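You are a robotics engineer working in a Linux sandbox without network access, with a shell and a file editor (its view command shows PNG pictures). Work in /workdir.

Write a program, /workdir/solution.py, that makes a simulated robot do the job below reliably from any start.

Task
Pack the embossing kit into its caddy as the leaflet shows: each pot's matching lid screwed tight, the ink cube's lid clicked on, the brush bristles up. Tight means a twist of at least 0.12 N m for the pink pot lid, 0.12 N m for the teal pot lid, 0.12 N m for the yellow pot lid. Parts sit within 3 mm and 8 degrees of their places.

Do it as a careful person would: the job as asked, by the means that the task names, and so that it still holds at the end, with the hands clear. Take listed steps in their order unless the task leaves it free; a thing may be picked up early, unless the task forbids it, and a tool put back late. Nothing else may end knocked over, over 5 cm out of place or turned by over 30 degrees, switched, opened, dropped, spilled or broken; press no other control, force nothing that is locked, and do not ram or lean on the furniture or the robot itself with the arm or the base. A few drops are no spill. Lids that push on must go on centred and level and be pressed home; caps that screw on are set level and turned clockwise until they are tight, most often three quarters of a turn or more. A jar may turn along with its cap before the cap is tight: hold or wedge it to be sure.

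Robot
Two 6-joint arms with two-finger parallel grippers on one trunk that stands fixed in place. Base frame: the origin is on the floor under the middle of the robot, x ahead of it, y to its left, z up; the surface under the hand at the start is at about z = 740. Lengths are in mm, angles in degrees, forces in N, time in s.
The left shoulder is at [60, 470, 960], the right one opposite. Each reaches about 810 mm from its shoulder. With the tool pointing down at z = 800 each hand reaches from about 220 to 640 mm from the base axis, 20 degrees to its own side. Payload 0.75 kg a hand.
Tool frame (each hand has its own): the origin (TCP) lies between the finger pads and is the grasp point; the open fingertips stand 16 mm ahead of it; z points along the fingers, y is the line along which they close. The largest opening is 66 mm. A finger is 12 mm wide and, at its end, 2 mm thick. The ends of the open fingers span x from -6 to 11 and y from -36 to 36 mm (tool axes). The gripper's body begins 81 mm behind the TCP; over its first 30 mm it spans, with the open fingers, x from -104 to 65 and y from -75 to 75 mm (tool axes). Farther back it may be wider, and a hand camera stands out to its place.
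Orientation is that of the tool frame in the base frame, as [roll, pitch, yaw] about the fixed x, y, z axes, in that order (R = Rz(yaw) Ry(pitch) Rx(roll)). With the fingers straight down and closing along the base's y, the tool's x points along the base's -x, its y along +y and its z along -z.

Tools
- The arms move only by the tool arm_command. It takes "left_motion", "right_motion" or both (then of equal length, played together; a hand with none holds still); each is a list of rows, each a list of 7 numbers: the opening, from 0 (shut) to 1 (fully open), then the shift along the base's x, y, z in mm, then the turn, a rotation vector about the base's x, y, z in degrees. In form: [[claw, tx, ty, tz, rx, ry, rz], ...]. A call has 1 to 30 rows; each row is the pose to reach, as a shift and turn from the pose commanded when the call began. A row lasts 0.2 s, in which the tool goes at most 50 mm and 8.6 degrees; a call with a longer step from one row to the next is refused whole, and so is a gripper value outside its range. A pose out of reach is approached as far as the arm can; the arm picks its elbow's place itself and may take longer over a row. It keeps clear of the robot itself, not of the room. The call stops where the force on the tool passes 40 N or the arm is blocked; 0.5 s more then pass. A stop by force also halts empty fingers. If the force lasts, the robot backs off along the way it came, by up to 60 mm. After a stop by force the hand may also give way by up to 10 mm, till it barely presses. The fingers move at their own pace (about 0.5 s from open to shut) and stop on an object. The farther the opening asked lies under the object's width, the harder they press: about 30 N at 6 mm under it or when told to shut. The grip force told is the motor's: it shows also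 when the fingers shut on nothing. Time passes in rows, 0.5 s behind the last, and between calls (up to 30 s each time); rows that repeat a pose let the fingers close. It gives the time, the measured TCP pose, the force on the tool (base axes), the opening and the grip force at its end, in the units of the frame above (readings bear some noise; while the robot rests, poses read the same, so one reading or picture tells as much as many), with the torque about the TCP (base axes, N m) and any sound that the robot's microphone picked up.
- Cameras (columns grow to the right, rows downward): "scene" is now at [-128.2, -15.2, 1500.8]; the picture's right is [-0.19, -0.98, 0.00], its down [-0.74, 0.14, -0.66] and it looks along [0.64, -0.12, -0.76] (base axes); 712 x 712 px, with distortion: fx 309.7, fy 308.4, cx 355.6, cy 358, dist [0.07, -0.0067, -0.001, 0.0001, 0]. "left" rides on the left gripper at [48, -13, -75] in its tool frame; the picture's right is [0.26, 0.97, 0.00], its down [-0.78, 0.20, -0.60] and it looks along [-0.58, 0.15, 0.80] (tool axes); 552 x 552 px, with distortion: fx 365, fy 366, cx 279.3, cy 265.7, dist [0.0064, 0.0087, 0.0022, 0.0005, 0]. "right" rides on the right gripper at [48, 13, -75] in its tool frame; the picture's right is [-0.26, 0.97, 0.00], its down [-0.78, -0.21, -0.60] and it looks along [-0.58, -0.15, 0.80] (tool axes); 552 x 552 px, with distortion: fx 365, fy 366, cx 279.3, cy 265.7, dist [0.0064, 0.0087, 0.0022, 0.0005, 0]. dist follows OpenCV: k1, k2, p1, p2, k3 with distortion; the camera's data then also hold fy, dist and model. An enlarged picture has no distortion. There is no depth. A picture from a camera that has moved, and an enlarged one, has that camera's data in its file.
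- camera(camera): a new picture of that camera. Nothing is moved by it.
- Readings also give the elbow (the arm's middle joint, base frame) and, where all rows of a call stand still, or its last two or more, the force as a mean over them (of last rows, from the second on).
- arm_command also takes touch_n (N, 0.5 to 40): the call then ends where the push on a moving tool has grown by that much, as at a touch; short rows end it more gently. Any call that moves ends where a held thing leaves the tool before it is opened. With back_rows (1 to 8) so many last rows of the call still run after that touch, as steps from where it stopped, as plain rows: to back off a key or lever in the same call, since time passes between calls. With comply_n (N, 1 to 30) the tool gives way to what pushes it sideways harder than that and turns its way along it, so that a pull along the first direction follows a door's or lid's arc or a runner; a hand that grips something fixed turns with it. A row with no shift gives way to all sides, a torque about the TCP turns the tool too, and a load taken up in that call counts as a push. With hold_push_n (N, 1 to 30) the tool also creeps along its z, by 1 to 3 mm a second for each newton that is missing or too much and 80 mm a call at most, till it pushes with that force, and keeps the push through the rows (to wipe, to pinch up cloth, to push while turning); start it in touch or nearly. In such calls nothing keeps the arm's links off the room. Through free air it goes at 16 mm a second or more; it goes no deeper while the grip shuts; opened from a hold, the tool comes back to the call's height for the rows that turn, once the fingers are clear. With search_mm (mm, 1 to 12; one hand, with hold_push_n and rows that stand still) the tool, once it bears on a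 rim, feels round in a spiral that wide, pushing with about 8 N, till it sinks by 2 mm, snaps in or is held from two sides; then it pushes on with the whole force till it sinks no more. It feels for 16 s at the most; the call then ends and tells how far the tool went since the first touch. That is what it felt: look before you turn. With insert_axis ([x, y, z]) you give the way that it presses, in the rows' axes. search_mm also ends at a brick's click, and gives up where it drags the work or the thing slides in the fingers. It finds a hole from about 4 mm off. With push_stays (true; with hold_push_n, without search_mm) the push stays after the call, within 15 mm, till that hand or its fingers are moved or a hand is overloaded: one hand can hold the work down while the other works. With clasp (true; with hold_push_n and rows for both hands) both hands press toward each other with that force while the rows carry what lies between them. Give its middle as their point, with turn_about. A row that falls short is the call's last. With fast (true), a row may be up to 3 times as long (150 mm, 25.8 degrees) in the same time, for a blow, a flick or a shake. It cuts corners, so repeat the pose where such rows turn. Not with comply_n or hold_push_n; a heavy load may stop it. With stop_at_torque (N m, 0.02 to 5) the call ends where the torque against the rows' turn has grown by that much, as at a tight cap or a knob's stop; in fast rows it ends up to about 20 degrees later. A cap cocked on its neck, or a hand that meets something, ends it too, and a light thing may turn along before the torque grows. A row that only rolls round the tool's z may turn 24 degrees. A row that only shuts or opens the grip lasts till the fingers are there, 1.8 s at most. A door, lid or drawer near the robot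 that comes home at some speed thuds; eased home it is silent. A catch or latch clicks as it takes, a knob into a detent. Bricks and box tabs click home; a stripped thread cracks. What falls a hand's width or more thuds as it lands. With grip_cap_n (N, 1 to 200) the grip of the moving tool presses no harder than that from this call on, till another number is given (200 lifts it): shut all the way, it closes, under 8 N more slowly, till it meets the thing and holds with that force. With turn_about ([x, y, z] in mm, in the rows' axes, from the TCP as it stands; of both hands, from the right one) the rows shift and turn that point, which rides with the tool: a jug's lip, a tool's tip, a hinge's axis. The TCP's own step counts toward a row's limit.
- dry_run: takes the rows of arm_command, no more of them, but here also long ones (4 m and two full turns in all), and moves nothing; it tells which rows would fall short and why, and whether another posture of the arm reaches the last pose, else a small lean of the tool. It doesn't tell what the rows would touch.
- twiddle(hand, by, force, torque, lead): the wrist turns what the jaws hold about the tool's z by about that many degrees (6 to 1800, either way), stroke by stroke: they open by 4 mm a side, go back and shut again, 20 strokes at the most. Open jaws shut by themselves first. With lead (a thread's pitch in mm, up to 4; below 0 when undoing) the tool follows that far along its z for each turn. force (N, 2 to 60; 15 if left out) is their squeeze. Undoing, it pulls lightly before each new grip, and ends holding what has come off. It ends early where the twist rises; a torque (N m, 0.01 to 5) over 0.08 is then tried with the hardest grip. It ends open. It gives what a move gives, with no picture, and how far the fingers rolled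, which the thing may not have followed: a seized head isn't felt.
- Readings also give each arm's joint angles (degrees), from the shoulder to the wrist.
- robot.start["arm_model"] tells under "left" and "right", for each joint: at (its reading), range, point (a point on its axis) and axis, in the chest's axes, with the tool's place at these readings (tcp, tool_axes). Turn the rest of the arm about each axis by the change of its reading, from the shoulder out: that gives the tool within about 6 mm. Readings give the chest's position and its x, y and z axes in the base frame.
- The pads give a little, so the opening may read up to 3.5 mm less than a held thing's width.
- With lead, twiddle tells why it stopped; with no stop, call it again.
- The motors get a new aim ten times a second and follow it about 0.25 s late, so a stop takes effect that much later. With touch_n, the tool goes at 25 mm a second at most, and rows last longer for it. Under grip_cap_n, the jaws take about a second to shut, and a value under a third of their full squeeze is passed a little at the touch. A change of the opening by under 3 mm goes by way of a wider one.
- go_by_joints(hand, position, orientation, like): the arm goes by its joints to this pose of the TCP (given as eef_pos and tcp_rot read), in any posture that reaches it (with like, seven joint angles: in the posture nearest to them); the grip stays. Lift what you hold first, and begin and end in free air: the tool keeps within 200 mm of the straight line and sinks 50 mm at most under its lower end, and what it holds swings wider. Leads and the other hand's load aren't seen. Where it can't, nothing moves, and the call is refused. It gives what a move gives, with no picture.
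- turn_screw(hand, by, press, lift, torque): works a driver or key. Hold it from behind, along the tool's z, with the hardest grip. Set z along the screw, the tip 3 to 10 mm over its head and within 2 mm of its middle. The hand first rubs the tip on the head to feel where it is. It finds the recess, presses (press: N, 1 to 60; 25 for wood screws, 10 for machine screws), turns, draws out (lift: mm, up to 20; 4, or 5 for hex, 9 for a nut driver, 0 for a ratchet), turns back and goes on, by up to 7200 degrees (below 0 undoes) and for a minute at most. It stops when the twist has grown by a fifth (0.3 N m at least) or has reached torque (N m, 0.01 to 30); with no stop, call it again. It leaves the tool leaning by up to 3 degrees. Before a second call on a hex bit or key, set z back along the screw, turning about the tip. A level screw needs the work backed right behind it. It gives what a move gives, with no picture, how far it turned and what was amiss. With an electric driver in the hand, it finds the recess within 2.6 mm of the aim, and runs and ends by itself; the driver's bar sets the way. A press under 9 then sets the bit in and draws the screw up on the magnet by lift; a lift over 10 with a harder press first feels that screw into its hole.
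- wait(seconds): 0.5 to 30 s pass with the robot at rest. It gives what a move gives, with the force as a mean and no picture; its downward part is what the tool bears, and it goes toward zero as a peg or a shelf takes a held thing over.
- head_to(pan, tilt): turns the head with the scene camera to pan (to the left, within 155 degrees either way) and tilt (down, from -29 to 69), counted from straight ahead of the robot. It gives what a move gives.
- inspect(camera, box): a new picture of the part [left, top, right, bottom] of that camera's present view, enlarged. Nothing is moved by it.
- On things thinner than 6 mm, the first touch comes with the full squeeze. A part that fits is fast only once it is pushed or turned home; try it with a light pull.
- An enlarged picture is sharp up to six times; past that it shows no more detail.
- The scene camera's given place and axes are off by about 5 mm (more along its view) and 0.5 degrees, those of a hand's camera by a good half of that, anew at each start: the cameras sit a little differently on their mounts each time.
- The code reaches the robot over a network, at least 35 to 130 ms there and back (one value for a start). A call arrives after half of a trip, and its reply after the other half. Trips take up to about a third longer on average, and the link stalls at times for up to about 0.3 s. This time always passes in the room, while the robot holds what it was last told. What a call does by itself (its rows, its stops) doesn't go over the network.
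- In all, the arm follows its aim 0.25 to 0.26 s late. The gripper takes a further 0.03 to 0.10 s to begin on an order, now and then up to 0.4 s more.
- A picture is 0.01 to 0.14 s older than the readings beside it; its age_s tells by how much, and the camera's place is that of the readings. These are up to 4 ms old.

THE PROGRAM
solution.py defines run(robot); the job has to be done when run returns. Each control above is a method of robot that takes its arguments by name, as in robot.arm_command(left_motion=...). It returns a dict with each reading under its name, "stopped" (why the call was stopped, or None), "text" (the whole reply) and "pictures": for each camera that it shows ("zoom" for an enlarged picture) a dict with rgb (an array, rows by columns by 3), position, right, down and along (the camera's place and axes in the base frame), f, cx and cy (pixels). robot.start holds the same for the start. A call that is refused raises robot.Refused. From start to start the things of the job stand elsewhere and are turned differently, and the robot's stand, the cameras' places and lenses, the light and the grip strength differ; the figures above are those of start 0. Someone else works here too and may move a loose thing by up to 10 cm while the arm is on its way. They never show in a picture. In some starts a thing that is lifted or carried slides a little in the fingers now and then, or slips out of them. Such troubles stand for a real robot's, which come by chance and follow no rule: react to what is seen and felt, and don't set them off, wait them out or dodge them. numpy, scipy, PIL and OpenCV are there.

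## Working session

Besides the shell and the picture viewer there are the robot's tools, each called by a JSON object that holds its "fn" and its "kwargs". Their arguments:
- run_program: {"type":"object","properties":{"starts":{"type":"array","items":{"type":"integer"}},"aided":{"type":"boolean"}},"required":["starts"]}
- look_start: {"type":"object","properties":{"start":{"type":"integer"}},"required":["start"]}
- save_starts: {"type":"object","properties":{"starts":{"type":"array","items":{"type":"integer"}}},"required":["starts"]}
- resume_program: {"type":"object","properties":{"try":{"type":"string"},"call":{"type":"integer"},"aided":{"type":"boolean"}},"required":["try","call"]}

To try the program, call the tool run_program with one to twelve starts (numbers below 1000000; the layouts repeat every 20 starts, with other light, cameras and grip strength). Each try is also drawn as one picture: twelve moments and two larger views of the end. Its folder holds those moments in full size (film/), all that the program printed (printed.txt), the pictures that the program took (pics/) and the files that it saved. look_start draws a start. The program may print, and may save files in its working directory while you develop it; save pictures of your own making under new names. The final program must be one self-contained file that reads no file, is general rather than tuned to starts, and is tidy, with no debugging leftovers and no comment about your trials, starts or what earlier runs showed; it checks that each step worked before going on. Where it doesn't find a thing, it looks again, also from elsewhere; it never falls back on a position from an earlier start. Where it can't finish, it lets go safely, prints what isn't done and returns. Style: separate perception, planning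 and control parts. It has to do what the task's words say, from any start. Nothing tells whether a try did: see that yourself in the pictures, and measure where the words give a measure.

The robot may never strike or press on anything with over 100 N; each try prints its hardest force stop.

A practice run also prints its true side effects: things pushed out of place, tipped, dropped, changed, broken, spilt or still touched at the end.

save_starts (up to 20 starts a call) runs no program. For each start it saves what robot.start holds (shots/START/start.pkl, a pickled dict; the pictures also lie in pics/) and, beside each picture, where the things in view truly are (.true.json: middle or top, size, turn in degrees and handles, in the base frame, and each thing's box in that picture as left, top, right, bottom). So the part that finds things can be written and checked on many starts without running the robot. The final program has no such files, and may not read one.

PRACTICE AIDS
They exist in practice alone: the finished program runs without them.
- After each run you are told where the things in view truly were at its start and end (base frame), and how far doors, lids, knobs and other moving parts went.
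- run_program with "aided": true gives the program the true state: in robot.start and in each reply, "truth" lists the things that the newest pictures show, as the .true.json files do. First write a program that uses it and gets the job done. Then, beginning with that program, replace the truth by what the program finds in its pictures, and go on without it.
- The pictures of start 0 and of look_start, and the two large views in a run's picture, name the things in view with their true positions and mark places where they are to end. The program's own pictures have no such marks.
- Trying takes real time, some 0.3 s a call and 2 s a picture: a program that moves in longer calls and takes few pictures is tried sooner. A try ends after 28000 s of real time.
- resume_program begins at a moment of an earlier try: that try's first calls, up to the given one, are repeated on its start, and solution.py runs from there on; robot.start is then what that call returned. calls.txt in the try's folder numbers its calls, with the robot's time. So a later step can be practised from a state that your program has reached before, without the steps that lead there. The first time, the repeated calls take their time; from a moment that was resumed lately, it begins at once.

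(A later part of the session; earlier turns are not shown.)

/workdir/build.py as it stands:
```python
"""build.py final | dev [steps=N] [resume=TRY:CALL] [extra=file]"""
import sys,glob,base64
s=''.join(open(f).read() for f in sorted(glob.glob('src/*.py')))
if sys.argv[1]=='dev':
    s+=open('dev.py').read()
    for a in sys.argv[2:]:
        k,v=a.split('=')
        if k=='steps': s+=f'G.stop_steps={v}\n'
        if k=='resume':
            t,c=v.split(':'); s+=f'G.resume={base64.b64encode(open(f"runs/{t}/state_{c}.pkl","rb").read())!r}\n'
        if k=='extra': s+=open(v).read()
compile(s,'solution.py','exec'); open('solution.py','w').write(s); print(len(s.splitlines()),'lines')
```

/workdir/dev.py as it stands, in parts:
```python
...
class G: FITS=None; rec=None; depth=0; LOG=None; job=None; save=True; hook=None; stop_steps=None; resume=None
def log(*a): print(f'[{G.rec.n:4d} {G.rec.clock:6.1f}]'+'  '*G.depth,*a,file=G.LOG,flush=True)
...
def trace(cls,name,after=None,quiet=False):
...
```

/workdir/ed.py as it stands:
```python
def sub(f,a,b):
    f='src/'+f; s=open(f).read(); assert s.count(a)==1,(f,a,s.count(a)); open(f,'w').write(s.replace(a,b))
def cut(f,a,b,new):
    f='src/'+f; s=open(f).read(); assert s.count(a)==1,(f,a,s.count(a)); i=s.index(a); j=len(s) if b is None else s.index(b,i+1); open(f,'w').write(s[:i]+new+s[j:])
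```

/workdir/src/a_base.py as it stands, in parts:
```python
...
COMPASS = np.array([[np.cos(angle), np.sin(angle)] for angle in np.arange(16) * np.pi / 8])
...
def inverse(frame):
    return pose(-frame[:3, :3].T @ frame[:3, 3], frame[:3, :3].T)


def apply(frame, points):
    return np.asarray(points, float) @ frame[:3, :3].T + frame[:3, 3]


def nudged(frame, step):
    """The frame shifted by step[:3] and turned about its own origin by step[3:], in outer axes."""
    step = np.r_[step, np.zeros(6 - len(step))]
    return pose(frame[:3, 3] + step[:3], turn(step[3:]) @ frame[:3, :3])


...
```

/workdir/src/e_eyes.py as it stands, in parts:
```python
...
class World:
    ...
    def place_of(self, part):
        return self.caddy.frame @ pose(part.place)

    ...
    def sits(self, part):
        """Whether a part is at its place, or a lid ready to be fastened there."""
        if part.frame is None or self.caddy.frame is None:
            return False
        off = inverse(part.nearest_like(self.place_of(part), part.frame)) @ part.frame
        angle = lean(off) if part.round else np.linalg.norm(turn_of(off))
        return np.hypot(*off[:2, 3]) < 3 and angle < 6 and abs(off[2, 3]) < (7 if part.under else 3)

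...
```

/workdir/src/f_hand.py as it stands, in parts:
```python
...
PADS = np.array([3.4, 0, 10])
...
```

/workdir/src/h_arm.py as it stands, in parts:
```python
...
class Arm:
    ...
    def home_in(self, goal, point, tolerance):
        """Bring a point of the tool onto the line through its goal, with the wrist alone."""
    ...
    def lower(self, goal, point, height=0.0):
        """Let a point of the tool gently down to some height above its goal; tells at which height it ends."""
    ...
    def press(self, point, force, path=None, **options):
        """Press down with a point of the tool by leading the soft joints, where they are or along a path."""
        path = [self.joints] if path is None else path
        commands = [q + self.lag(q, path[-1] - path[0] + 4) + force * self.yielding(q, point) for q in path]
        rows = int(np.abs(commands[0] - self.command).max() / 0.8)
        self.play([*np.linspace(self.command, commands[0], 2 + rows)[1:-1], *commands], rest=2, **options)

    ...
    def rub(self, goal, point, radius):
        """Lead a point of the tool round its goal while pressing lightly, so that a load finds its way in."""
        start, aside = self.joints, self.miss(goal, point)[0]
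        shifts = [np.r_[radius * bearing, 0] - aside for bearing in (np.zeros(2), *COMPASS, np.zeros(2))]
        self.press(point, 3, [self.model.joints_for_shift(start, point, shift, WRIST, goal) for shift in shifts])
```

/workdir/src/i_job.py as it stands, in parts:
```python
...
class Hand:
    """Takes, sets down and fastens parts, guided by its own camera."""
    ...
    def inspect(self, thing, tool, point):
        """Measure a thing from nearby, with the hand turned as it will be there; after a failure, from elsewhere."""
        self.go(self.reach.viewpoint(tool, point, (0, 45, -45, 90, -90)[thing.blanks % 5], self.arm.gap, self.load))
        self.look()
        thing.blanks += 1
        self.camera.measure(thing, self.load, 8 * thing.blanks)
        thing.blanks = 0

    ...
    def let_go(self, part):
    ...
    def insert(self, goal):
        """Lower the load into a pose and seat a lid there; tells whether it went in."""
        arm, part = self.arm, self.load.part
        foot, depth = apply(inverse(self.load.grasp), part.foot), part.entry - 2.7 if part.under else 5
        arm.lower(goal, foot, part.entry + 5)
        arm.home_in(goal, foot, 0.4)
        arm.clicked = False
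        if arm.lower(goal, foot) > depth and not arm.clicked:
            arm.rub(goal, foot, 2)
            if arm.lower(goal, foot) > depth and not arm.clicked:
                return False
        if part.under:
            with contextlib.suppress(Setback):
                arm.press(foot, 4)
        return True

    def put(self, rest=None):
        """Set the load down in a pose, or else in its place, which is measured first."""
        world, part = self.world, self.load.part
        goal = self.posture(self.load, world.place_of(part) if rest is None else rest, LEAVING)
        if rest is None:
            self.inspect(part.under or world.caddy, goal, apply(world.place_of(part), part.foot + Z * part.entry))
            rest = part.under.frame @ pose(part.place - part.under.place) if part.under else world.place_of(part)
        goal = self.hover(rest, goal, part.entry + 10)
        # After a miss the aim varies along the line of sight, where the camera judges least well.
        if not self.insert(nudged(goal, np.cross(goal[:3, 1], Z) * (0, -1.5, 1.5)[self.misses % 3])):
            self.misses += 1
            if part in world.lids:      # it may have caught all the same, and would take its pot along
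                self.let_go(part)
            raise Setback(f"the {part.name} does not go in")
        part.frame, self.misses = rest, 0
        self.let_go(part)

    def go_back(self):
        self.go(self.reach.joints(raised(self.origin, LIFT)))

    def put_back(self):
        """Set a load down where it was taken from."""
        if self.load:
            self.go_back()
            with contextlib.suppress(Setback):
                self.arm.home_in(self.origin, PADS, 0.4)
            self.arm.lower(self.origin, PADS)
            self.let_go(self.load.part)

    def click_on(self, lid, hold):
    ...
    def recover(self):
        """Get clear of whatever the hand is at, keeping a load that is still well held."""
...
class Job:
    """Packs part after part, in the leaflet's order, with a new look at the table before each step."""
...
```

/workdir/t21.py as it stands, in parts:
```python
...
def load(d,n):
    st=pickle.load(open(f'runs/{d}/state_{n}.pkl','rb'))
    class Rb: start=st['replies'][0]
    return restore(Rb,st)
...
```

```bash
cd /workdir; for s in 140 134 124; do echo == $s; grep -E "XX|!!|= lower \(\)|= let_go| carry | hunt |fasten|= measure|lid  .*ERR" runs/063_start$s/log.txt | awk '/XX/{on=1} on' | grep -vE "= measure.*sup 0.9|ink cube lid|ERR \[ ?-?[01]\.[0-9 ]* +-?[01]\.[0-9 ]* +-?[01]\.[0-9 ]*\] tilt 0" | sed -E 's/ +/ /g; s/array//g; s/ miss .*//; s/ \([0-9.]+s\)//; s/true \(\(.*\), ([0-9.-]+), ([0-9]+)\)/tilt \2/' | cut -c1-150 | grep -vE "lower \(\) left (-|0|1\.|2\.)" | head -48; done
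```

```text
== 140
[ 198 412.7] XX off [ 2.69 -2.69]
[ 204 419.3] = lower () left 8.7
[ 207 426.6] = lower () left 3.6
[ 211 432.2] = let_go tilt 0 in caddy [-69.92 29.59 45. ] rel 80.0 turned 0
 yellow lid at [490.2 20.1 755. ] lean 0.0 ERR [-1.3 -2. -0. ] tilt 0
[ 217 440.3] fasten pink lid
[ 236 478.9] = let_go tilt 0 in caddy [-69.58 31.56 42. ] rel 342.0 turned 0
[ 254 515.3] = let_go tilt 0 in caddy [-69.58 31.56 41. ] rel 150.0 turned 270
 yellow lid at [490.1 20.1 755. ] lean 0.0 ERR [-1.3 -2.1 -0. ] tilt 0
[ 262 534.2] fasten pink lid
[ 277 559.1] = let_go tilt 0 in caddy [-70.73 30.75 41. ] rel 170.0 turned 450
[ 293 581.5] = let_go tilt 0 in caddy [-70.73 30.75 41. ] rel 169.0 turned 450
[ 309 603.8] = let_go tilt 0 in caddy [-70.56 31.73 41. ] rel 170.0 turned 450
[ 315 612.3] carry teal lid
[ 333 642.0] XX off [4.62 1.91]
[ 343 653.2] = lower () left 8.4
[ 346 660.2] = lower () left 7.9
[ 349 664.4] = let_go tilt 180 in caddy [ 14.25 -22.82 17. ] rel 328.0 turned 0
[ 349 664.4] !! put the teal lid does not go in
 teal lid at [ 487. -118.3 776.9] lean 180.0 ERR [-0.3 -1.4 -0. ] tilt 180
[ 353 670.5] carry teal lid
[ 355 682.3] = measure teal lid sup 0.78 like 0.94 shown 1.00 doubt 0.00 at [ 485.7 -118.1 776.9] lean 180.0 ERR [ 0.1 -0.3 -0.1] tilt 180
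[ 379 716.9] = let_go tilt 180 in caddy [-246.08 3.79 -5. ] rel 10.0 turned 0
 teal lid at [ 503.8 -380.1 755. ] lean 180.0 ERR [-0.8 0.2 0.1] tilt 180
[ 385 725.7] carry teal lid
[ 414 775.6] = let_go tilt 90 in caddy [-221.17 -4.67 10. ] rel 289.0 turned 0
 teal lid at [ 508.3 -353.7 770.5] lean 90.0 ERR [-0.5 -0.3 0.6] tilt 90
[ 420 783.8] carry teal lid
[ 451 832.2] = let_go tilt 0 in caddy [ 0.29 30.41 45. ] rel 219.0 turned 0
[ 457 840.6] fasten teal lid
[ 460 852.5] = measure teal lid sup 0.76 like 0.96 shown 1.00 doubt 0.00 at [ 434.5 -140.3 802.6] lean 0.0 ERR [-0.3 0.6 -2.3] tilt 0
[ 475 879.7] = let_go tilt 0 in caddy [ 0.46 31.4 42. ] rel 123.0 turned 0
[ 492 916.1] = let_go tilt 0 in caddy [ 0.46 31.4 41. ] rel 295.0 turned 270
[ 495 925.6] = measure teal lid sup 0.82 like 0.96 shown 1.00 doubt 0.00 at [ 433.3 -139.3 799. ] lean 0.0 ERR [-0.5 -0.4 -2. ] tilt 0
[ 500 935.0] fasten teal lid
[ 515 960.6] = let_go tilt 0 in caddy [-0.53 31.57 41. ] rel 308.0 turned 450
[ 530 982.1] = let_go tilt 0 in caddy [-0.53 31.57 41. ] rel 309.0 turned 450
[ 546 1004.5] = let_go tilt 0 in caddy [-0.53 31.57 41. ] rel 308.0 turned 450
[ 552 1013.6] carry yellow lid
[ 569 1043.7] XX off [ 2.68 -6.47]
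[ 579 1055.1] = lower () left 10.1
[ 582 1062.2] = lower () left 9.8
[ 585 1067.2] = let_go tilt 112 in caddy [31.92 19.76 33. ] rel 294.0 turned 0
[ 585 1067.2] !! put the yellow lid does not go in
 yellow lid at [ 439.8 -107.3 793.1] lean 73.6 ERR [0.1 1.3 0.1] tilt 112
[ 590 1075.9] carry yellow lid
[ 592 1089.8] !! measure the yellow lid is not where it was
 yellow lid at [ 440.1 -107.3 793. ] lean 73.4 ERR [0.1 1. 0. ] tilt 112
== 134
[ 180 353.1] XX off [0. 3.8]
[ 188 362.3] = lower () left 9.4
[ 191 369.5] = lower () left 9.6
[ 194 373.6] = let_go tilt 180 in caddy [-28.03 -10.69 17. ] rel 161.0 turned 0
[ 194 373.6] !! put the pink lid does not go in
 pink lid at [ 475.7 -126.2 792.4] lean 90.0 ERR [ 4.9 10.6 15.4] tilt 180
[ 198 379.2] carry pink lid
[ 200 389.3] !! measure the pink lid is not where it was
 pink lid at [ 475.1 -126.2 792.4] lean 90.0 ERR [ 5. 11.1 15.5] tilt 180
[ 204 395.8] carry pink lid
[ 206 405.4] !! measure the pink lid is not where it was
 pink lid at [ 475.1 -126.2 792.4] lean 90.0 ERR [ 5. 11.2 15.5] tilt 180
[ 210 412.3] hunt pink lid
[ 213 425.4] carry pink lid
[ 247 484.0] = let_go tilt 180 in caddy [-82.41 151.59 -5. ] rel 128.0 turned 0
 pink lid at [ 347. -225. 755.] lean 180.0 ERR [-0.6 -0.8 0.1] tilt 180
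[ 253 491.8] carry pink lid
[ 286 542.8] = let_go tilt 180 in caddy [ 9.06 136.8 -5. ] rel 144.0 turned 0
 pink lid at [ 336.4 -132.7 755. ] lean 180.0 ERR [-0.4 -1. 0.1] tilt 180
[ 292 550.8] carry pink lid
[ 321 600.3] = let_go tilt 90 in caddy [-23.91 130.65 10. ] rel 92.0 turned 0
 pink lid at [ 351. -162.3 770.5] lean 90.0 ERR [-0. -0.6 0.6] tilt 90
[ 327 608.2] carry pink lid
[ 352 648.3] = lower () left 4.3
[ 356 653.9] = let_go tilt 0 in caddy [-70.58 29.6 45. ] rel 31.0 turned 0
[ 362 662.8] fasten pink lid
[ 380 700.7] = let_go tilt 0 in caddy [-69.76 31.78 42. ] rel 296.0 turned 0
[ 397 736.6] = let_go tilt 0 in caddy [-69.46 32.74 41. ] rel 105.0 turned 270
 teal lid at [ 521.5 -268.8 755. ] lean 0.0 ERR [ 0.2 -3.1 0.1] tilt 0
 yellow lid at [ 578. -369.2 755. ] lean 0.0 ERR [ 0.5 -3. 0.2] tilt 0
[ 405 755.4] fasten pink lid
[ 421 781.6] = let_go tilt 0 in caddy [-71.26 30.84 41. ] rel 121.0 turned 450
[ 435 801.8] = let_go tilt 0 in caddy [-70.3 30.56 41. ] rel 121.0 turned 450
[ 451 824.0] = let_go tilt 0 in caddy [-70.02 31.52 41. ] rel 121.0 turned 450
[ 457 832.9] carry teal lid
[ 474 863.1] XX off [3.54 3.54]
[ 484 874.4] = lower () left 8.5
[ 487 881.6] = lower () left 8.5
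[ 490 885.8] = let_go tilt 180 in caddy [ 25.66 -22.96 17. ] rel 106.0 turned 0
[ 490 885.8] !! put the teal lid does not go in
 teal lid at [485.9 -71.8 776.9] lean 180.0 ERR [-0.2 -0.9 -0.1] tilt 180
[ 494 892.0] carry teal lid
[ 497 906.9] = measure teal lid sup 0.51 like 0.95 shown 1.00 doubt 0.04 at [485.3 -71.8 776.8] lean 180.0 ERR [-0.1 -0.3 -0.1] tilt 180
[ 505 938.8] !! carry the teal lid does not lie as it seemed
 teal lid at [486. -71.8 776.9] lean 180.0 ERR [-0.3 -1.1 -0. ] tilt 180
[ 510 946.5] carry teal lid
[ 538 1013.9] = let_go tilt 90 in caddy [-27.48 140. 10. ] rel 187.0 turned 0
 teal lid at [ 344.2 -167.1 770.5] lean 90.0 ERR [ 0.3 -0.6 0.6] tilt 90
== 124
[ 181 337.4] XX off [-3.51 -1.45]
[ 193 351.1] = lower () left 4.8
[ 197 356.7] = let_go tilt 22 in caddy [-67.69 33.8 45. ] rel 320.0 turned 0
 pink lid sits at [331.6 62.2 804.9] lean 3.3 ERR [-2.4 -1.4 -0. ] tilt 22
[ 201 363.1] fasten pink lid
[ 203 371.6] = measure pink lid sup 0.57 like 0.86 shown 1.00 doubt 0.00 at [334.8 63.7 804.4] lean 0.0 ERR [-2.3 -2.8 -0.5] tilt 22
[ 210 380.4] = lower () left 7.0
[ 210 380.4] !! come_down the fingers meet something on their way down
 pink lid at [332.7 62.3 808.8] lean 0.7 ERR [-1.9 -0.1 1.9] tilt 10
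[ 216 389.3] carry pink lid
[ 218 400.4] = measure pink lid sup 0.85 like 0.99 shown 1.00 doubt 0.00 at [334.1 62.4 806.6] lean 0.5 ERR [-0.6 0.4 -0.3] tilt 10
[ 238 425.3] = lower () left 4.9
[ 242 430.7] = let_go tilt 0 in caddy [-69.55 29.99 45. ] rel 313.0 turned 0
[ 248 439.9] fasten pink lid
[ 263 472.6] = let_go tilt 0 in caddy [-69.88 30.94 42. ] rel 220.0 turned 0
[ 280 508.7] = let_go tilt 0 in caddy [-70.2 31.88 41. ] rel 28.0 turned 270
[ 287 524.6] fasten pink lid
[ 301 549.8] = let_go tilt 0 in caddy [-70.5 29.66 41. ] rel 44.0 turned 450
[ 316 571.0] = let_go tilt 0 in caddy [-70.82 30.61 41. ] rel 43.0 turned 450
[ 330 591.2] = let_go tilt 0 in caddy [-69.55 29.99 41. ] rel 43.0 turned 450
[ 337 602.2] carry teal lid
[ 352 629.3] XX off [5. 0.]
[ 358 636.1] = lower () left 9.0
[ 361 643.2] = lower () left 9.0
[ 364 647.9] = let_go tilt 85 in caddy [24.27 40.09 32. ] rel 80.0 turned 0
[ 364 647.9] !! put the teal lid does not go in
 teal lid at [430.6 38.8 780.7] lean 10.1 ERR [ 6.7 2.2 -11.2] tilt 85
[ 369 656.0] carry teal lid
[ 372 667.3] = measure teal lid sup 0.65 like 0.73 shown 0.70 doubt 0.59 at [423.2 40.3 781.8] lean 35.1 ERR [ -0.7 1.3 -10. ] tilt 85
[ 374 670.3] !! measure the teal lid is not where it was
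 teal lid at [431.6 38.8 776.9] lean 0.0 ERR [ 7.7 2.5 -15. ] tilt 85
[ 379 677.9] carry teal lid
[ 381 688.1] !! measure the teal lid is not where it was
 teal lid at [430.6 38.9 781.3] lean 12.1 ERR [ 6.7 2.3 -10.6] tilt 85
[ 385 694.6] hunt teal lid
[ 388 710.8] carry teal lid
[ 391 724.8] = measure teal lid sup 0.87 like -0.16 shown 1.00 doubt 0.00 at [422. 38.2 792.3] lean 89.9 ERR [-1.2 -1.1 0.4] tilt 85
[ 410 758.2] = lower () left 3.0
[ 414 763.4] = let_go tilt 0 in caddy [ 0.96 31. 45. ] rel 170.0 turned 0
[ 420 772.6] fasten teal lid
[ 437 807.7] = let_go tilt 0 in caddy [ 0.63 31.95 42. ] rel 76.0 turned 0
[ 454 843.2] = let_go tilt 0 in caddy [-0.31 31.62 41. ] rel 243.0 turned 270
[ 462 860.3] fasten teal lid
[ 477 886.9] = let_go tilt 0 in caddy [ 0.01 30.68 41. ] rel 261.0 turned 450
[ 492 907.8] = let_go tilt 0 in caddy [ 0.01 30.68 41. ] rel 261.0 turned 450
[ 506 928.1] = let_go tilt 0 in caddy [ 0.01 30.68 41. ] rel 260.0 turned 450
[ 513 939.0] carry yellow lid
[ 528 966.7] XX off [7. 0.]
```

```bash
cd /workdir && cat > /tmp/e.py <<'EOF'
from ed import *
sub('i_job.py','''part.entry - 2.7 if part.under else 5''','''part.entry - 2.5 if part.under else 5''')
sub('i_job.py','''            if part in world.lids:      # it may have caught all the same, and would take its pot along
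                self.let_go(part)
''','''            if base in world.parts:
                self.lift_off(base)
''')
sub('i_job.py','''        if rest is None:
            self.inspect(part.under or world.caddy, goal, apply(''','''        base = part.under or world.caddy if rest is None else None
        if base:
            self.inspect(base, goal, apply(''')
sub('i_job.py','''    def go_back(self):
''','''    def lift_off(self, base):
        """Lift a lid that seems not to have gone on a part; if that comes along, both are set down again."""
        there = self.arm.tool
        self.recover()
        try:
            self.inspect(base, there, apply(base.frame, -base.foot))
        except Setback:
            self.origin = there
            self.put_back()

    def go_back(self):
''')
sub('i_job.py','''            self.go_back()
            with contextlib.suppress(Setback):
                self.arm.home_in(self.origin, PADS, 0.4)
            self.arm.lower(self.origin, PADS)
            self.let_go(self.load.part)
''','''            self.go_back()
            with contextlib.suppress(Setback):
                self.arm.home_in(self.origin, PADS, 0.4)
            self.arm.sink_in(self.origin, PADS, 5)
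            self.let_go(self.load.part)
''')
sub('i_job.py','''        arm.clicked = False
        if arm.lower(goal, foot) > depth and not arm.clicked:
            arm.rub(goal, foot, 2)
            if arm.lower(goal, foot) > depth and not arm.clicked:
                return False
        if part.under:
            with contextlib.suppress(Setback):
                arm.press(foot, 4)
        return True
''','''        if not arm.sink_in(goal, foot, part.entry - 2.5 if part.under else 5):
            return False
        if part.under:
            with contextlib.suppress(Setback):
                arm.press(foot, 4)
        return True
''')
sub('i_job.py','''        foot, depth = apply(inverse(self.load.grasp), part.foot), part.entry - 2.5 if part.under else 5
''','''        foot = apply(inverse(self.load.grasp), part.foot)
''')
open('src/h_arm.py','a').write('''
    def sink_in(self, goal, point, height):
        """Lower a load, rubbing it in if it meets a rim; tells whether it has clicked or come below some height."""
        self.clicked = False
        if self.lower(goal, point) < height or self.clicked:
            return True
        self.rub(goal, point, 2)
        return self.lower(goal, point) < height or self.clicked
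''')
EOF
PYTHONPATH=. python /tmp/e.py; tail -16 src/h_arm.py; sed -n '/def insert/,/def click_on/p' src/i_job.py
cat > x/miss.py <<'EOF'

_ins=Hand.insert; _done=set(); trace(Hand,'lift_off')
def _insert(self,goal):
    p=self.load.part; w=self.world
    if p in w.lids and w.sits(p.under) and np.linalg.norm((goal-w.place_of(p))[:3,3])<30:
        if p not in _done:
            _done.add(p); off=COMPASS[(G.rec.n*5)%16]*5.5; log('XX off',off); return _ins(self,nudged(goal,off))
        log('XX false miss',_ins(self,goal)); return False
    return _ins(self,goal)
Hand.insert=_insert
def _fasten(self,lid):
    lid.fastened=True
    if lid is self.world.lids[2]: G.stop_steps=0
Job.fasten=_fasten
EOF
python chk.py | grep -v "unused local\|np.eye\|robot\.\|table=\|looks.ins"; python build.py dev steps=14 extra=x/miss.py
```

```text
        """Stop pressing, and stay."""
        self.follow([self.joints])

    def rub(self, goal, point, radius):
        """Lead a point of the tool round its goal while pressing lightly, so that a load finds its way in."""
        start, aside = self.joints, self.miss(goal, point)[0]
        shifts = [np.r_[radius * bearing, 0] - aside for bearing in (np.zeros(2), *COMPASS, np.zeros(2))]
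        self.press(point, 3, [self.model.joints_for_shift(start, point, shift, WRIST, goal) for shift in shifts])

    def sink_in(self, goal, point, height):
        """Lower a load, rubbing it in if it meets a rim; tells whether it has clicked or come below some height."""
        self.clicked = False
        if self.lower(goal, point) < height or self.clicked:
            return True
        self.rub(goal, point, 2)
        return self.lower(goal, point) < height or self.clicked
    def insert(self, goal):
        """Lower the load into a pose and seat a lid there; tells whether it went in."""
        arm, part = self.arm, self.load.part
        foot = apply(inverse(self.load.grasp), part.foot)
        arm.lower(goal, foot, part.entry + 5)
        arm.home_in(goal, foot, 0.4)
        if not arm.sink_in(goal, foot, part.entry - 2.5 if part.under else 5):
            return False
        if part.under:
            with contextlib.suppress(Setback):
                arm.press(foot, 4)
        return True

    def put(self, rest=None):
        """Set the load down in a pose, or else in its place, which is measured first."""
        world, part = self.world, self.load.part
        goal = self.posture(self.load, world.place_of(part) if rest is None else rest, LEAVING)
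        base = part.under or world.caddy if rest is None else None
        if base:
            self.inspect(base, goal, apply(world.place_of(part), part.foot + Z * part.entry))
            rest = part.under.frame @ pose(part.place - part.under.place) if part.under else world.place_of(part)
        goal = self.hover(rest, goal, part.entry + 10)
        # After a miss the aim varies along the line of sight, where the camera judges least well.
        if not self.insert(nudged(goal, np.cross(goal[:3, 1], Z) * (0, -1.5, 1.5)[self.misses % 3])):
            self.misses += 1
            if base in world.parts:
                self.lift_off(base)
            raise Setback(f"the {part.name} does not go in")
        part.frame, self.misses = rest, 0
        self.let_go(part)

    def lift_off(self, base):
        """Lift a lid that seems not to have gone on a part; if that comes along, both are set down again."""
        there = self.arm.tool
        self.recover()
        try:
            self.inspect(base, there, apply(base.frame, -base.foot))
        except Setback:
            self.origin = there
            self.put_back()

    def go_back(self):
        self.go(self.reach.joints(raised(self.origin, LIFT)))

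    def put_back(self):
        """Set a load down where it was taken from."""
        if self.load:
            self.go_back()
            with contextlib.suppress(Setback):
                self.arm.home_in(self.origin, PADS, 0.4)
            self.arm.sink_in(self.origin, PADS, 5)
            self.let_go(self.load.part)

    def click_on(self, lid, hold):
undefined top angle
unknown attrs ['Refused', 'arm_command', 'go_by_joints', 'head_to', 'start', 'x']
never loaded []
long []
2228 lines
```

{"fn": "run_program", "kwargs": {"starts": [140,126], "aided": true}}

```text
start 140: the program ran to its end; ended at 715 s after 415 calls; force stops 0; side effects: none; picture: runs/064_start140/film.png
truly, at the start (base frame, mm): kit caddy middle [472.0, -134.0, 760.0], turned 99.0 degrees; pink powder pot middle [307.0, 110.0, 773.0], turned -56.0 degrees; teal powder pot middle [303.0, -217.0, 773.0], turned -38.0 degrees; yellow powder pot middle [448.0, 270.0, 760.0], turned 178.0 degrees; mini ink cube middle [299.0, -58.0, 763.0], turned -96.0 degrees; dusting brush middle [419.0, -449.0, 803.0], turned 90.0 degrees; pink pot lid middle [359.0, -332.0, 755.0], turned 106.0 degrees; teal pot lid middle [488.0, -438.0, 755.0], turned 179.0 degrees; yellow pot lid middle [495.0, 22.0, 755.0], turned -12.0 degrees; ink cube lid middle [341.0, -436.0, 755.0], turned 53.0 degrees; brush stand middle [419.0, -449.0, 760.0], turned -90.0 degrees; embossing kit project board middle [404.0, -134.0, 744.0], turned -90.0 degrees; teal t-shirt middle [609.0, -628.0, 776.0], its own corners (two of the hem, then the upper outer ends) [[605.0, -549.0, 745.0], [613.0, -621.0, 745.0], [511.0, -677.0, 745.0], [686.0, -573.0, 745.0]], the middle of its top edge [586.0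, -712.0, 749.0], 20% lying open; shirt basket middle [600.0, -625.0, 765.0], turned -180.0 degrees; embossing kit leaflet middle [704.0, -85.0, 873.0], turned -85.0 degrees
truly, at the end (base frame, mm): kit caddy middle [467.0, -140.0, 760.0], turned 98.0 degrees; pink powder pot middle [446.0, -214.0, 780.0], turned -79.0 degrees; teal powder pot middle [497.0, -424.0, 773.0], turned -98.0 degrees; yellow powder pot middle [427.0, -74.0, 780.0], turned -95.0 degrees; mini ink cube middle [300.0, -58.0, 763.0], turned -96.0 degrees; dusting brush middle [419.0, -449.0, 803.0], turned 90.0 degrees; pink pot lid middle [446.0, -214.0, 805.0], turned 126.0 degrees; teal pot lid middle [497.0, -424.0, 798.0], turned -179.0 degrees; yellow pot lid middle [495.0, 22.0, 755.0], turned -12.0 degrees; ink cube lid middle [341.0, -436.0, 755.0], turned 53.0 degrees; brush stand middle [419.0, -449.0, 760.0], turned -90.0 degrees
Setback: the pink pot is not where it was
Setback: the pink lid does not go in
Setback: the pink lid does not go in
Setback: the pink lid does not go in
Setback: the pink lid does not go in
Setback: the pink lid does not go in
Setback: the teal lid does not go in
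Setback: the teal lid does not go in
Setback: the right arm has not arrived
Not done: teal lid, yellow lid, ink cube, ink cube lid, brush.
calls 415 clock 715.2 cpu 93

start 126: the program ran to its end; ended at 831 s after 351 calls; force stops 0; side effects: none; picture: runs/064_start126/film.png
truly, at the start (base frame, mm): kit caddy middle [532.0, -91.0, 760.0], turned 106.0 degrees; pink powder pot middle [496.0, 233.0, 773.0], turned -97.0 degrees; teal powder pot middle [394.0, -41.0, 773.0], turned -9.0 degrees; yellow powder pot middle [622.0, 186.0, 773.0], turned -110.0 degrees; mini ink cube middle [509.0, 160.0, 763.0], turned -107.0 degrees; dusting brush middle [488.0, -436.0, 803.0], turned 88.0 degrees; pink pot lid middle [524.0, -354.0, 755.0], turned -118.0 degrees; teal pot lid middle [405.0, -462.0, 755.0], turned -41.0 degrees; yellow pot lid middle [580.0, -438.0, 755.0], turned -155.0 degrees; ink cube lid middle [381.0, -269.0, 755.0], turned -168.0 degrees; brush stand middle [488.0, -436.0, 760.0], turned -92.0 degrees; embossing kit project board middle [485.0, -121.0, 744.0], turned -92.0 degrees
truly, at the end (base frame, mm): kit caddy middle [533.0, -114.0, 760.0], turned 108.0 degrees; pink powder pot middle [534.0, -188.0, 786.0], turned -177.0 degrees; teal powder pot middle [504.0, -124.0, 780.0], turned -12.0 degrees; yellow powder pot middle [482.0, -57.0, 780.0], turned -163.0 degrees; mini ink cube middle [509.0, 160.0, 763.0], turned -107.0 degrees; dusting brush middle [488.0, -436.0, 803.0], turned 88.0 degrees; pink pot lid middle [552.0, -182.0, 802.0], turned -90.0 degrees; teal pot lid middle [405.0, -462.0, 755.0], turned -41.0 degrees; yellow pot lid middle [580.0, -438.0, 755.0], turned -155.0 degrees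; ink cube lid middle [381.0, -269.0, 755.0], turned -168.0 degrees; brush stand middle [488.0, -436.0, 760.0], turned -92.0 degrees
Setback: the pink lid does not go in
Setback: the pink lid does not go in
Setback: the pink lid does not go in
Setback: the pink pot is not where it was
Setback: the pink pot is not where it was
Setback: the pink pot is not where it was
Setback: the pink pot is not where it was
Setback: the pink pot is not where it was
Setback: the pink pot is not where it was
Not done: pink pot, pink lid, teal lid, yellow lid, ink cube, ink cube lid, brush.
calls 351 clock 830.8 cpu 173
```

```bash
cd /workdir && ls runs | tail -8 && cat src/i_job.py
```

```text
062_start149
062_start150
062_start151
063_start124
063_start134
063_start140
064_start126
064_start140


# ---------------------------------------------------------------- control: what a hand does

LIFT = 24
TIGHT = 0.125       # N m
THREAD = 450        # degrees that run a lid down its thread
LIGHTLY, FIRMLY = 11, 22        # N on a lid, to run it down and at the least to tighten it
TIPS_APART = 32     # the opening with which both fingertips bear on a lid


def is_run_down(lid):
    """Whether a screw lid has been turned along its whole thread, and seen to sink accordingly."""
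    return lid.turned >= THREAD and lid.heights[0] - lid.heights[-1] > (2.6 if lid.turned < THREAD + 120 else 1.3)


class Hand:
    """Takes, sets down and fastens parts, guided by its own camera."""

    def __init__(self, robot, world, side):
        self.world, self.arm = world, Arm(robot, side)
        self.camera, self.reach = HandCamera(robot, world, self.arm.model), Reach(world, self.arm.model)
        self.load = self.origin = None      # what it holds, and the tool's pose in which it took that
        self.misses = 0                     # how often in a row a load has not gone in
        self.calibrated = False
        self.firmly = FIRMLY + 4

    def go(self, joints):
        arm, berth = self.arm, BERTH + SAG * bool(self.load) if self.calibrated else 35
        if not arm.anchored:
            arm.anchor()
        arm.travel(self.reach.path(arm.joints, joints, max(arm.gap, arm.opening), self.load, berth))

    def park(self):
        self.arm.opening = OPENING
        if np.abs(self.arm.joints - self.reach.parked).max() > 8:
            self.go(self.reach.parked)

    def look(self):
        """Take a picture, and see in it how the load lies in the fingers by now."""
        self.camera.look(self.arm.gap)
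        if self.load:
            self.check_grip(self.load.part)
            self.load = self.load._replace(grasp=self.camera.grasp_on(self.load), cost=0.0)

    def grips(self, part):
        return -5 < self.arm.gap - part.width < 2.5

    def check_grip(self, part):
        if not self.grips(part):
            raise Setback(f"the {part.name} is not between the fingers")

    def calibrate(self):
        """Look at the caddy in several postures, to learn how far off the readings are."""
        self.camera.sightings, seen = [], 0
        self.camera.refit()
        for joints in itertools.islice(self.reach.lookouts(self.world.caddy.frame[:3, 3], 280), 12):
            self.go(joints)
            self.look()
            seen += self.camera.calibrate()
            if seen == 6:
                break
        if seen - self.camera.drop_outliers() < 4:
            raise Setback(f"the {self.arm.side} hand's views of the caddy don't agree")

    def inspect(self, thing, tool, point):
        """Measure a thing from nearby, with the hand turned as it will be there; after a failure, from elsewhere."""
        self.go(self.reach.viewpoint(tool, point, (0, 45, -45, 90, -90)[thing.blanks % 5], self.arm.gap, self.load))
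        self.look()
        thing.blanks += 1
        self.camera.measure(thing, self.load, 8 * thing.blanks)
        thing.blanks = 0

    def posture(self, hold, frame, give, near=None):
        cost, tool = self.reach.posture(hold, frame, give * 1.3, near)
        if cost == np.inf:
            raise Setback(f"the hand has no room at the {hold.part.name}")
        return tool

    def come_down(self, goal, spot, opening):
        """Bring the fingers down to a pose, minding a spot between them; tells that spot in the tool frame."""
        arm, point = self.arm, apply(inverse(goal), spot)
        arm.opening = opening
        self.go(self.reach.joints(raised(goal, 14)))
        arm.home_in(goal, point, 0.8)
        if arm.lower(goal, point) > 4:
            raise Setback("the fingers meet something on their way down")
        return point

    def let_go(self, part):
        self.load = None
        self.arm.relax()
        if self.arm.opening == 0:
            self.arm.grip(part.width + SLACK)
        self.arm.glide(PADS, way_up(self.arm.tool) * 20, 6)
        if part is self.world.cube_lid:
            part.fastened = self.arm.clicked

    def aim(self, hold):
        """The tool's pose to take a part in, after a close look; None if that look calls for a new plan."""
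        part, expected = hold.part, hold.part.frame
        goal = self.posture(hold, hold.gripped, hold.give)
        self.inspect(part, goal, apply(part.frame, part.grip))
        if self.world.sits(part):
            raise Setback(f"the {part.name} is in its place after all")
        cost, goal = self.reach.posture(hold, hold.gripped, hold.give * 1.3, goal)
        return goal if cost < np.inf and lean(inverse(expected) @ part.frame) < 15 else None

    def seize(self, hold, goal):
        part = hold.part
        self.come_down(goal, apply(part.frame, part.grip), OPENING if hold.skew else part.width + SLACK)
        self.arm.grip(0)
        self.check_grip(part)

    def draw_caddy(self, hold, shift):
        """Slide the caddy over the board, by a pot that stands in it."""
        part = hold.part
        goal = self.posture(hold, part.frame, TAKING)
        self.inspect(part, goal, part.frame[:3, 3])
        self.seize(hold, self.posture(hold, part.frame, TAKING, goal))
        self.arm.glide(PADS, shift + 2 * Z, 2, WHOLE_ARM)
        self.world.move(self.world.caddy, nudged(self.world.caddy.frame, shift))
        self.let_go(part)

    def pick(self, hold, goal):
        part, arm = hold.part, self.arm
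        self.seize(hold, goal)
        self.load = hold._replace(grasp=inverse(squared_up(inverse(arm.tool) @ part.frame, part)))
        self.origin = arm.tool
        part.frame, part.turned, part.heights = None, 0, []
        arm.glide(PADS, Z * LIFT, 5)
        self.look()

    def hover(self, rest, goal, height):
        """Hold the load above a pose, however it has slid in the fingers; tells the tool's pose down there."""
        for _ in range(4):
            grasp = self.load.grasp
            goal = self.posture(self.load, rest, LEAVING, goal)
            self.go(self.reach.joints(raised(goal, height)))
            self.look()
            if np.linalg.norm(step_between(grasp, self.load.grasp)) < 3:
                return goal @ inverse(grasp) @ self.load.grasp
        raise Setback(f"the {self.load.part.name} keeps sliding in the fingers")

    def insert(self, goal):
        """Lower the load into a pose and seat a lid there; tells whether it went in."""
        arm, part = self.arm, self.load.part
        foot = apply(inverse(self.load.grasp), part.foot)
        arm.lower(goal, foot, part.entry + 5)
        arm.home_in(goal, foot, 0.4)
        if not arm.sink_in(goal, foot, part.entry - 2.5 if part.under else 5):
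            return False
        if part.under:
            with contextlib.suppress(Setback):
                arm.press(foot, 4)
        return True

    def put(self, rest=None):
        """Set the load down in a pose, or else in its place, which is measured first."""
        world, part = self.world, self.load.part
        goal = self.posture(self.load, world.place_of(part) if rest is None else rest, LEAVING)
        base = part.under or world.caddy if rest is None else None
        if base:
            self.inspect(base, goal, apply(world.place_of(part), part.foot + Z * part.entry))
            rest = part.under.frame @ pose(part.place - part.under.place) if part.under else world.place_of(part)
        goal = self.hover(rest, goal, part.entry + 10)
        # After a miss the aim varies along the line of sight, where the camera judges least well.
        if not self.insert(nudged(goal, np.cross(goal[:3, 1], Z) * (0, -1.5, 1.5)[self.misses % 3])):
            self.misses += 1
            if base in world.parts:
                self.lift_off(base)
            raise Setback(f"the {part.name} does not go in")
        part.frame, self.misses = rest, 0
        self.let_go(part)

    def lift_off(self, base):
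        """Lift a lid that seems not to have gone on a part; if that comes along, both are set down again."""
        there = self.arm.tool
        self.recover()
        try:
            self.inspect(base, there, apply(base.frame, -base.foot))
        except Setback:
            self.origin = there
            self.put_back()

    def go_back(self):
        self.go(self.reach.joints(raised(self.origin, LIFT)))

    def put_back(self):
        """Set a load down where it was taken from."""
        if self.load:
            self.go_back()
            with contextlib.suppress(Setback):
                self.arm.home_in(self.origin, PADS, 0.4)
            self.arm.sink_in(self.origin, PADS, 5)
            self.let_go(self.load.part)

    def click_on(self, lid, hold):
        """Press the ink cube's lid home with the fingertips."""
        arm = self.arm
        goal = self.posture(hold, lid.frame, 0)
        self.inspect(lid, goal, lid.frame[:3, 3])
        arm.clicked = False
        goal = self.posture(hold, lid.frame, 0, goal)
        tips = self.come_down(goal, apply(lid.frame, -lid.foot), TIPS_APART)
        arm.press(tips, 14)
        if not arm.clicked:
            arm.rub(goal, tips, 2)
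            arm.press(tips, 20)
        self.let_go(lid)
        if not lid.fastened:
            raise Setback(f"the {lid.name} has not clicked")

    def lid_height(self, lid, stroke):
        self.arm.opening = OPENING
        self.inspect(lid, stroke.tools[0], lid.frame[:3, 3])
        return lid.frame[2, 3]

    def turn_lid(self, lid, tools, force, **options):
        """Turn a screw lid with the fingertips pressed on its top; tells whether a torque has stopped it."""
        tools = on_lid(lid, tools)
        tips = self.come_down(tools[0], lid.frame[:3, 3] - lid.foot, TIPS_APART)
        path = np.array([self.reach.joints(tool) for tool in tools])
        stopped = self.arm.twist(tips, force, path - path[0] + self.arm.joints, **options)
        self.let_go(lid)
        return stopped

    def run_down(self, lid, stroke):
        """Turn a screw lid lightly to the end of its thread."""
        limit = max(lid.turned, THREAD) + 180
        while lid.turned < limit:
            lid.heights.append(self.lid_height(lid, stroke))
            if is_run_down(lid):
                return
            tools = stroke.tools[:(THREAD - lid.turned if lid.turned < THREAD else 60) // STRIDE + 1]
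            self.turn_lid(lid, tools, LIGHTLY)
            lid.turned += STRIDE * (len(tools) - 1)
        raise Setback(f"the {lid.name} does not run down its thread")

    def turn_firmly(self, lid, stroke, **options):
        try:
            return self.turn_lid(lid, stroke.tools, self.firmly, **options)
        except Setback as stop:
            self.firmly = max(self.firmly - 2 * ("force" in str(stop)), FIRMLY)
            raise

    def tighten(self, lid, stroke):
        """Screw a lid tight. The pressure on it wedges the pot against the floor of its well.

        Pot and fingers then slip only beyond the twist that is asked for. Where the joints' friction hides
        that twist, three full strokes in which the lid sinks no further therefore stand for it.
        """
        heights = []
        for options in ({}, *[{"stop_at_torque": TIGHT}] * 8):
            heights.append(self.lid_height(lid, stroke))
            if len(heights) > 3 and heights[-4] - heights[-1] < 0.45 or self.turn_firmly(lid, stroke, **options):
                lid.fastened = True
                return
        raise Setback(f"the {lid.name} does not get tight")

    def recover(self):
        """Get clear of whatever the hand is at, keeping a load that is still well held."""
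        arm = self.arm
        if self.load and not self.grips(self.load.part):
            self.load = None
        if self.reach.room([arm.tool], self.reach.balls(arm.gap, self.load)).min() < BERTH:
            arm.relax()
            if not self.load and arm.opening == 0:
                arm.grip(min(arm.gap + SLACK, OPENING))
            arm.glide(PADS, way_up(arm.tool) * 25, 6)


# ---------------------------------------------------------------- control: the job

@contextlib.contextmanager
def noting_mishaps(part, way):
    """Count a setback against the way in which a part is being handled."""
    part.mishaps[way] += 1
    yield
    part.mishaps[way] -= 1


class Job:
    """Packs part after part, in the leaflet's order, with a new look at the table before each step."""

    MOST_STEPS = 12     # for one part

    def __init__(self, robot):
        self.robot, self.world = robot, World()
        self.head = HeadCamera(robot, self.world)
        self.hands = [Hand(robot, self.world, side) for side in ("left", "right")]
        self.hand_of = {hand.reach: hand for hand in self.hands}
        self.steps, self.caddy_drawn = Counter(), False

    def undone(self):
        return [part for part in self.world.parts if not self.world.sits(part) or part.under and not part.fastened]

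    def next_part(self):
        undone = self.undone()
        return next((part for part in undone
                     if self.steps[part] < self.MOST_STEPS and part.under not in undone and not part.fastened), None)

    def take_stock(self):
        for hand in self.hands:
            hand.park()
        try:
            if self.world.caddy.frame is None:
                self.head.look_round()
            self.head.survey()
        except Setback:
            self.head.turn_aside()
            raise

    def calibrate(self, hand):
        before = self.world.caddy.frame
        hand.calibrate()
        self.take_stock()
        if np.linalg.norm(step_between(before, self.world.caddy.frame)) > 2:
            raise Setback(f"the caddy has moved while the {hand.arm.side} hand looked at it")
        hand.calibrated = True

    def hunt(self, part):
        """Look for a part with the hands' cameras: where it seems to be, and then all round the board."""
        looks = [(self.world.board.frame[:3, 3] + shift, 330)
                 for shift in grid((0, 170, -170), (0, 250, -250, 450, -450), [0])]
        looks.insert(0, ((self.world.caddy if part.frame is None else part).frame[:3, 3], 220))
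        for point, distance in looks:
            hand, other = self.hands[::1 if point[1] > 0 else -1]
            for joints in [*itertools.islice(hand.reach.lookouts(point, distance), 1 + part.blanks // 4)][-1:]:
                other.park()
                hand.go(joints)
                hand.look()
                part.frame = find(self.world, hand.camera.clear_view(), part)
                if part.frame is not None:
                    return hand.park()
        self.steps[part] += self.MOST_STEPS // 3
        raise Setback(f"the {part.name} is nowhere to be seen")

    def carry(self, part):
        """Bring a part to its place, or to a spot from where the next move can."""
        draw = not self.caddy_drawn and caddy_draw(self.world, self.hand_of, part)
        if draw:
            self.caddy_drawn = True
            return self.hand_of[draw[0].reach].draw_caddy(*draw)
        for _ in range(3):
            hold, rest = route(self.world, self.hand_of, part, taking(part, self.hand_of))
            hand, other = sorted(self.hands, key=lambda hand: hand.reach is not hold.reach)
            other.park()
            with noting_mishaps(part, hold.kind):
                goal = hand.aim(hold)
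                if goal is not None:
                    hand.pick(hold, goal)
                    return hand.put(rest)
        raise Setback(f"the {part.name} does not lie as it seemed")

    def carry_on(self, hand):
        """Try again to set down a load; after two tries it is put aside, to be gripped afresh."""
        self.steps[hand] += 1
        if self.steps[hand] > 4:
            return hand.put_back()
        hand.go_back()
        with contextlib.suppress(Setback):      # the arm may hide the caddy
            self.head.find_caddy(self.head.look_closely())
        hand.look()
        hand.put(route(self.world, self.hand_of, hand.load.part, [hand.load], self.steps[hand] <= 2)[1])

    def fasten(self, lid):
        """Screw or click a lid on; a way that has gone wrong twice is given up for the next best."""
        if lid.round:
            plan, act = (Reach.firm_strokes, Hand.tighten) if is_run_down(lid) else (Reach.long_strokes, Hand.run_down)
            ways = sorted((stroke for reach in self.hand_of for stroke in plan(reach, lid)), key=lambda way: way.cost)
        else:
            holds = [Hold(lid, reach, touch_at(lid, pitch)) for reach in self.hand_of for pitch in range(-50, 60, 10)]
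            ways, act = usable(holds, lid.frame, 0), Hand.click_on
        if not ways:
            raise Setback(f"no hand can fasten the {lid.name}")
        way = ways[lid.mishaps[act] // 2 % len(ways)]
        with noting_mishaps(lid, act):
            act(self.hand_of[way.reach], lid, way)

    def step(self):
        """Do the next thing there is to do; tells whether there was one."""
        for hand in self.hands:
            hand.recover()
            if hand.load:
                self.carry_on(hand)
                return True
            self.steps[hand] = 0
        self.take_stock()
        for hand in self.hands:
            if not hand.calibrated:
                self.calibrate(hand)
        part = self.next_part()
        if part:
            self.steps[part] += 1
            if part.frame is None or part.blanks in (2, 4, 6, 8) and not self.world.sits(part):
                self.hunt(part)
            if not self.world.sits(part):
                self.carry(part)
            elif part.under:
                self.fasten(part)
        return part is not None

    def attempt(self, action):
        """What an action tells; True after a setback."""
        try:
            return action()
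        except Exception as setback:
            print(f"{type(setback).__name__}: {setback}")
            return True

    def run(self):
        for _ in range(self.MOST_STEPS * len(self.world.parts)):
            if not self.attempt(self.step):
                break
        for hand in self.hands:
            for action in (hand.recover, hand.put_back, hand.park):
                self.attempt(action)
        undone = ", ".join(part.name for part in self.undone())
        print(f"Not done: {undone}." if undone else "The kit is packed.")


def run(robot):
    Job(robot).run()
```

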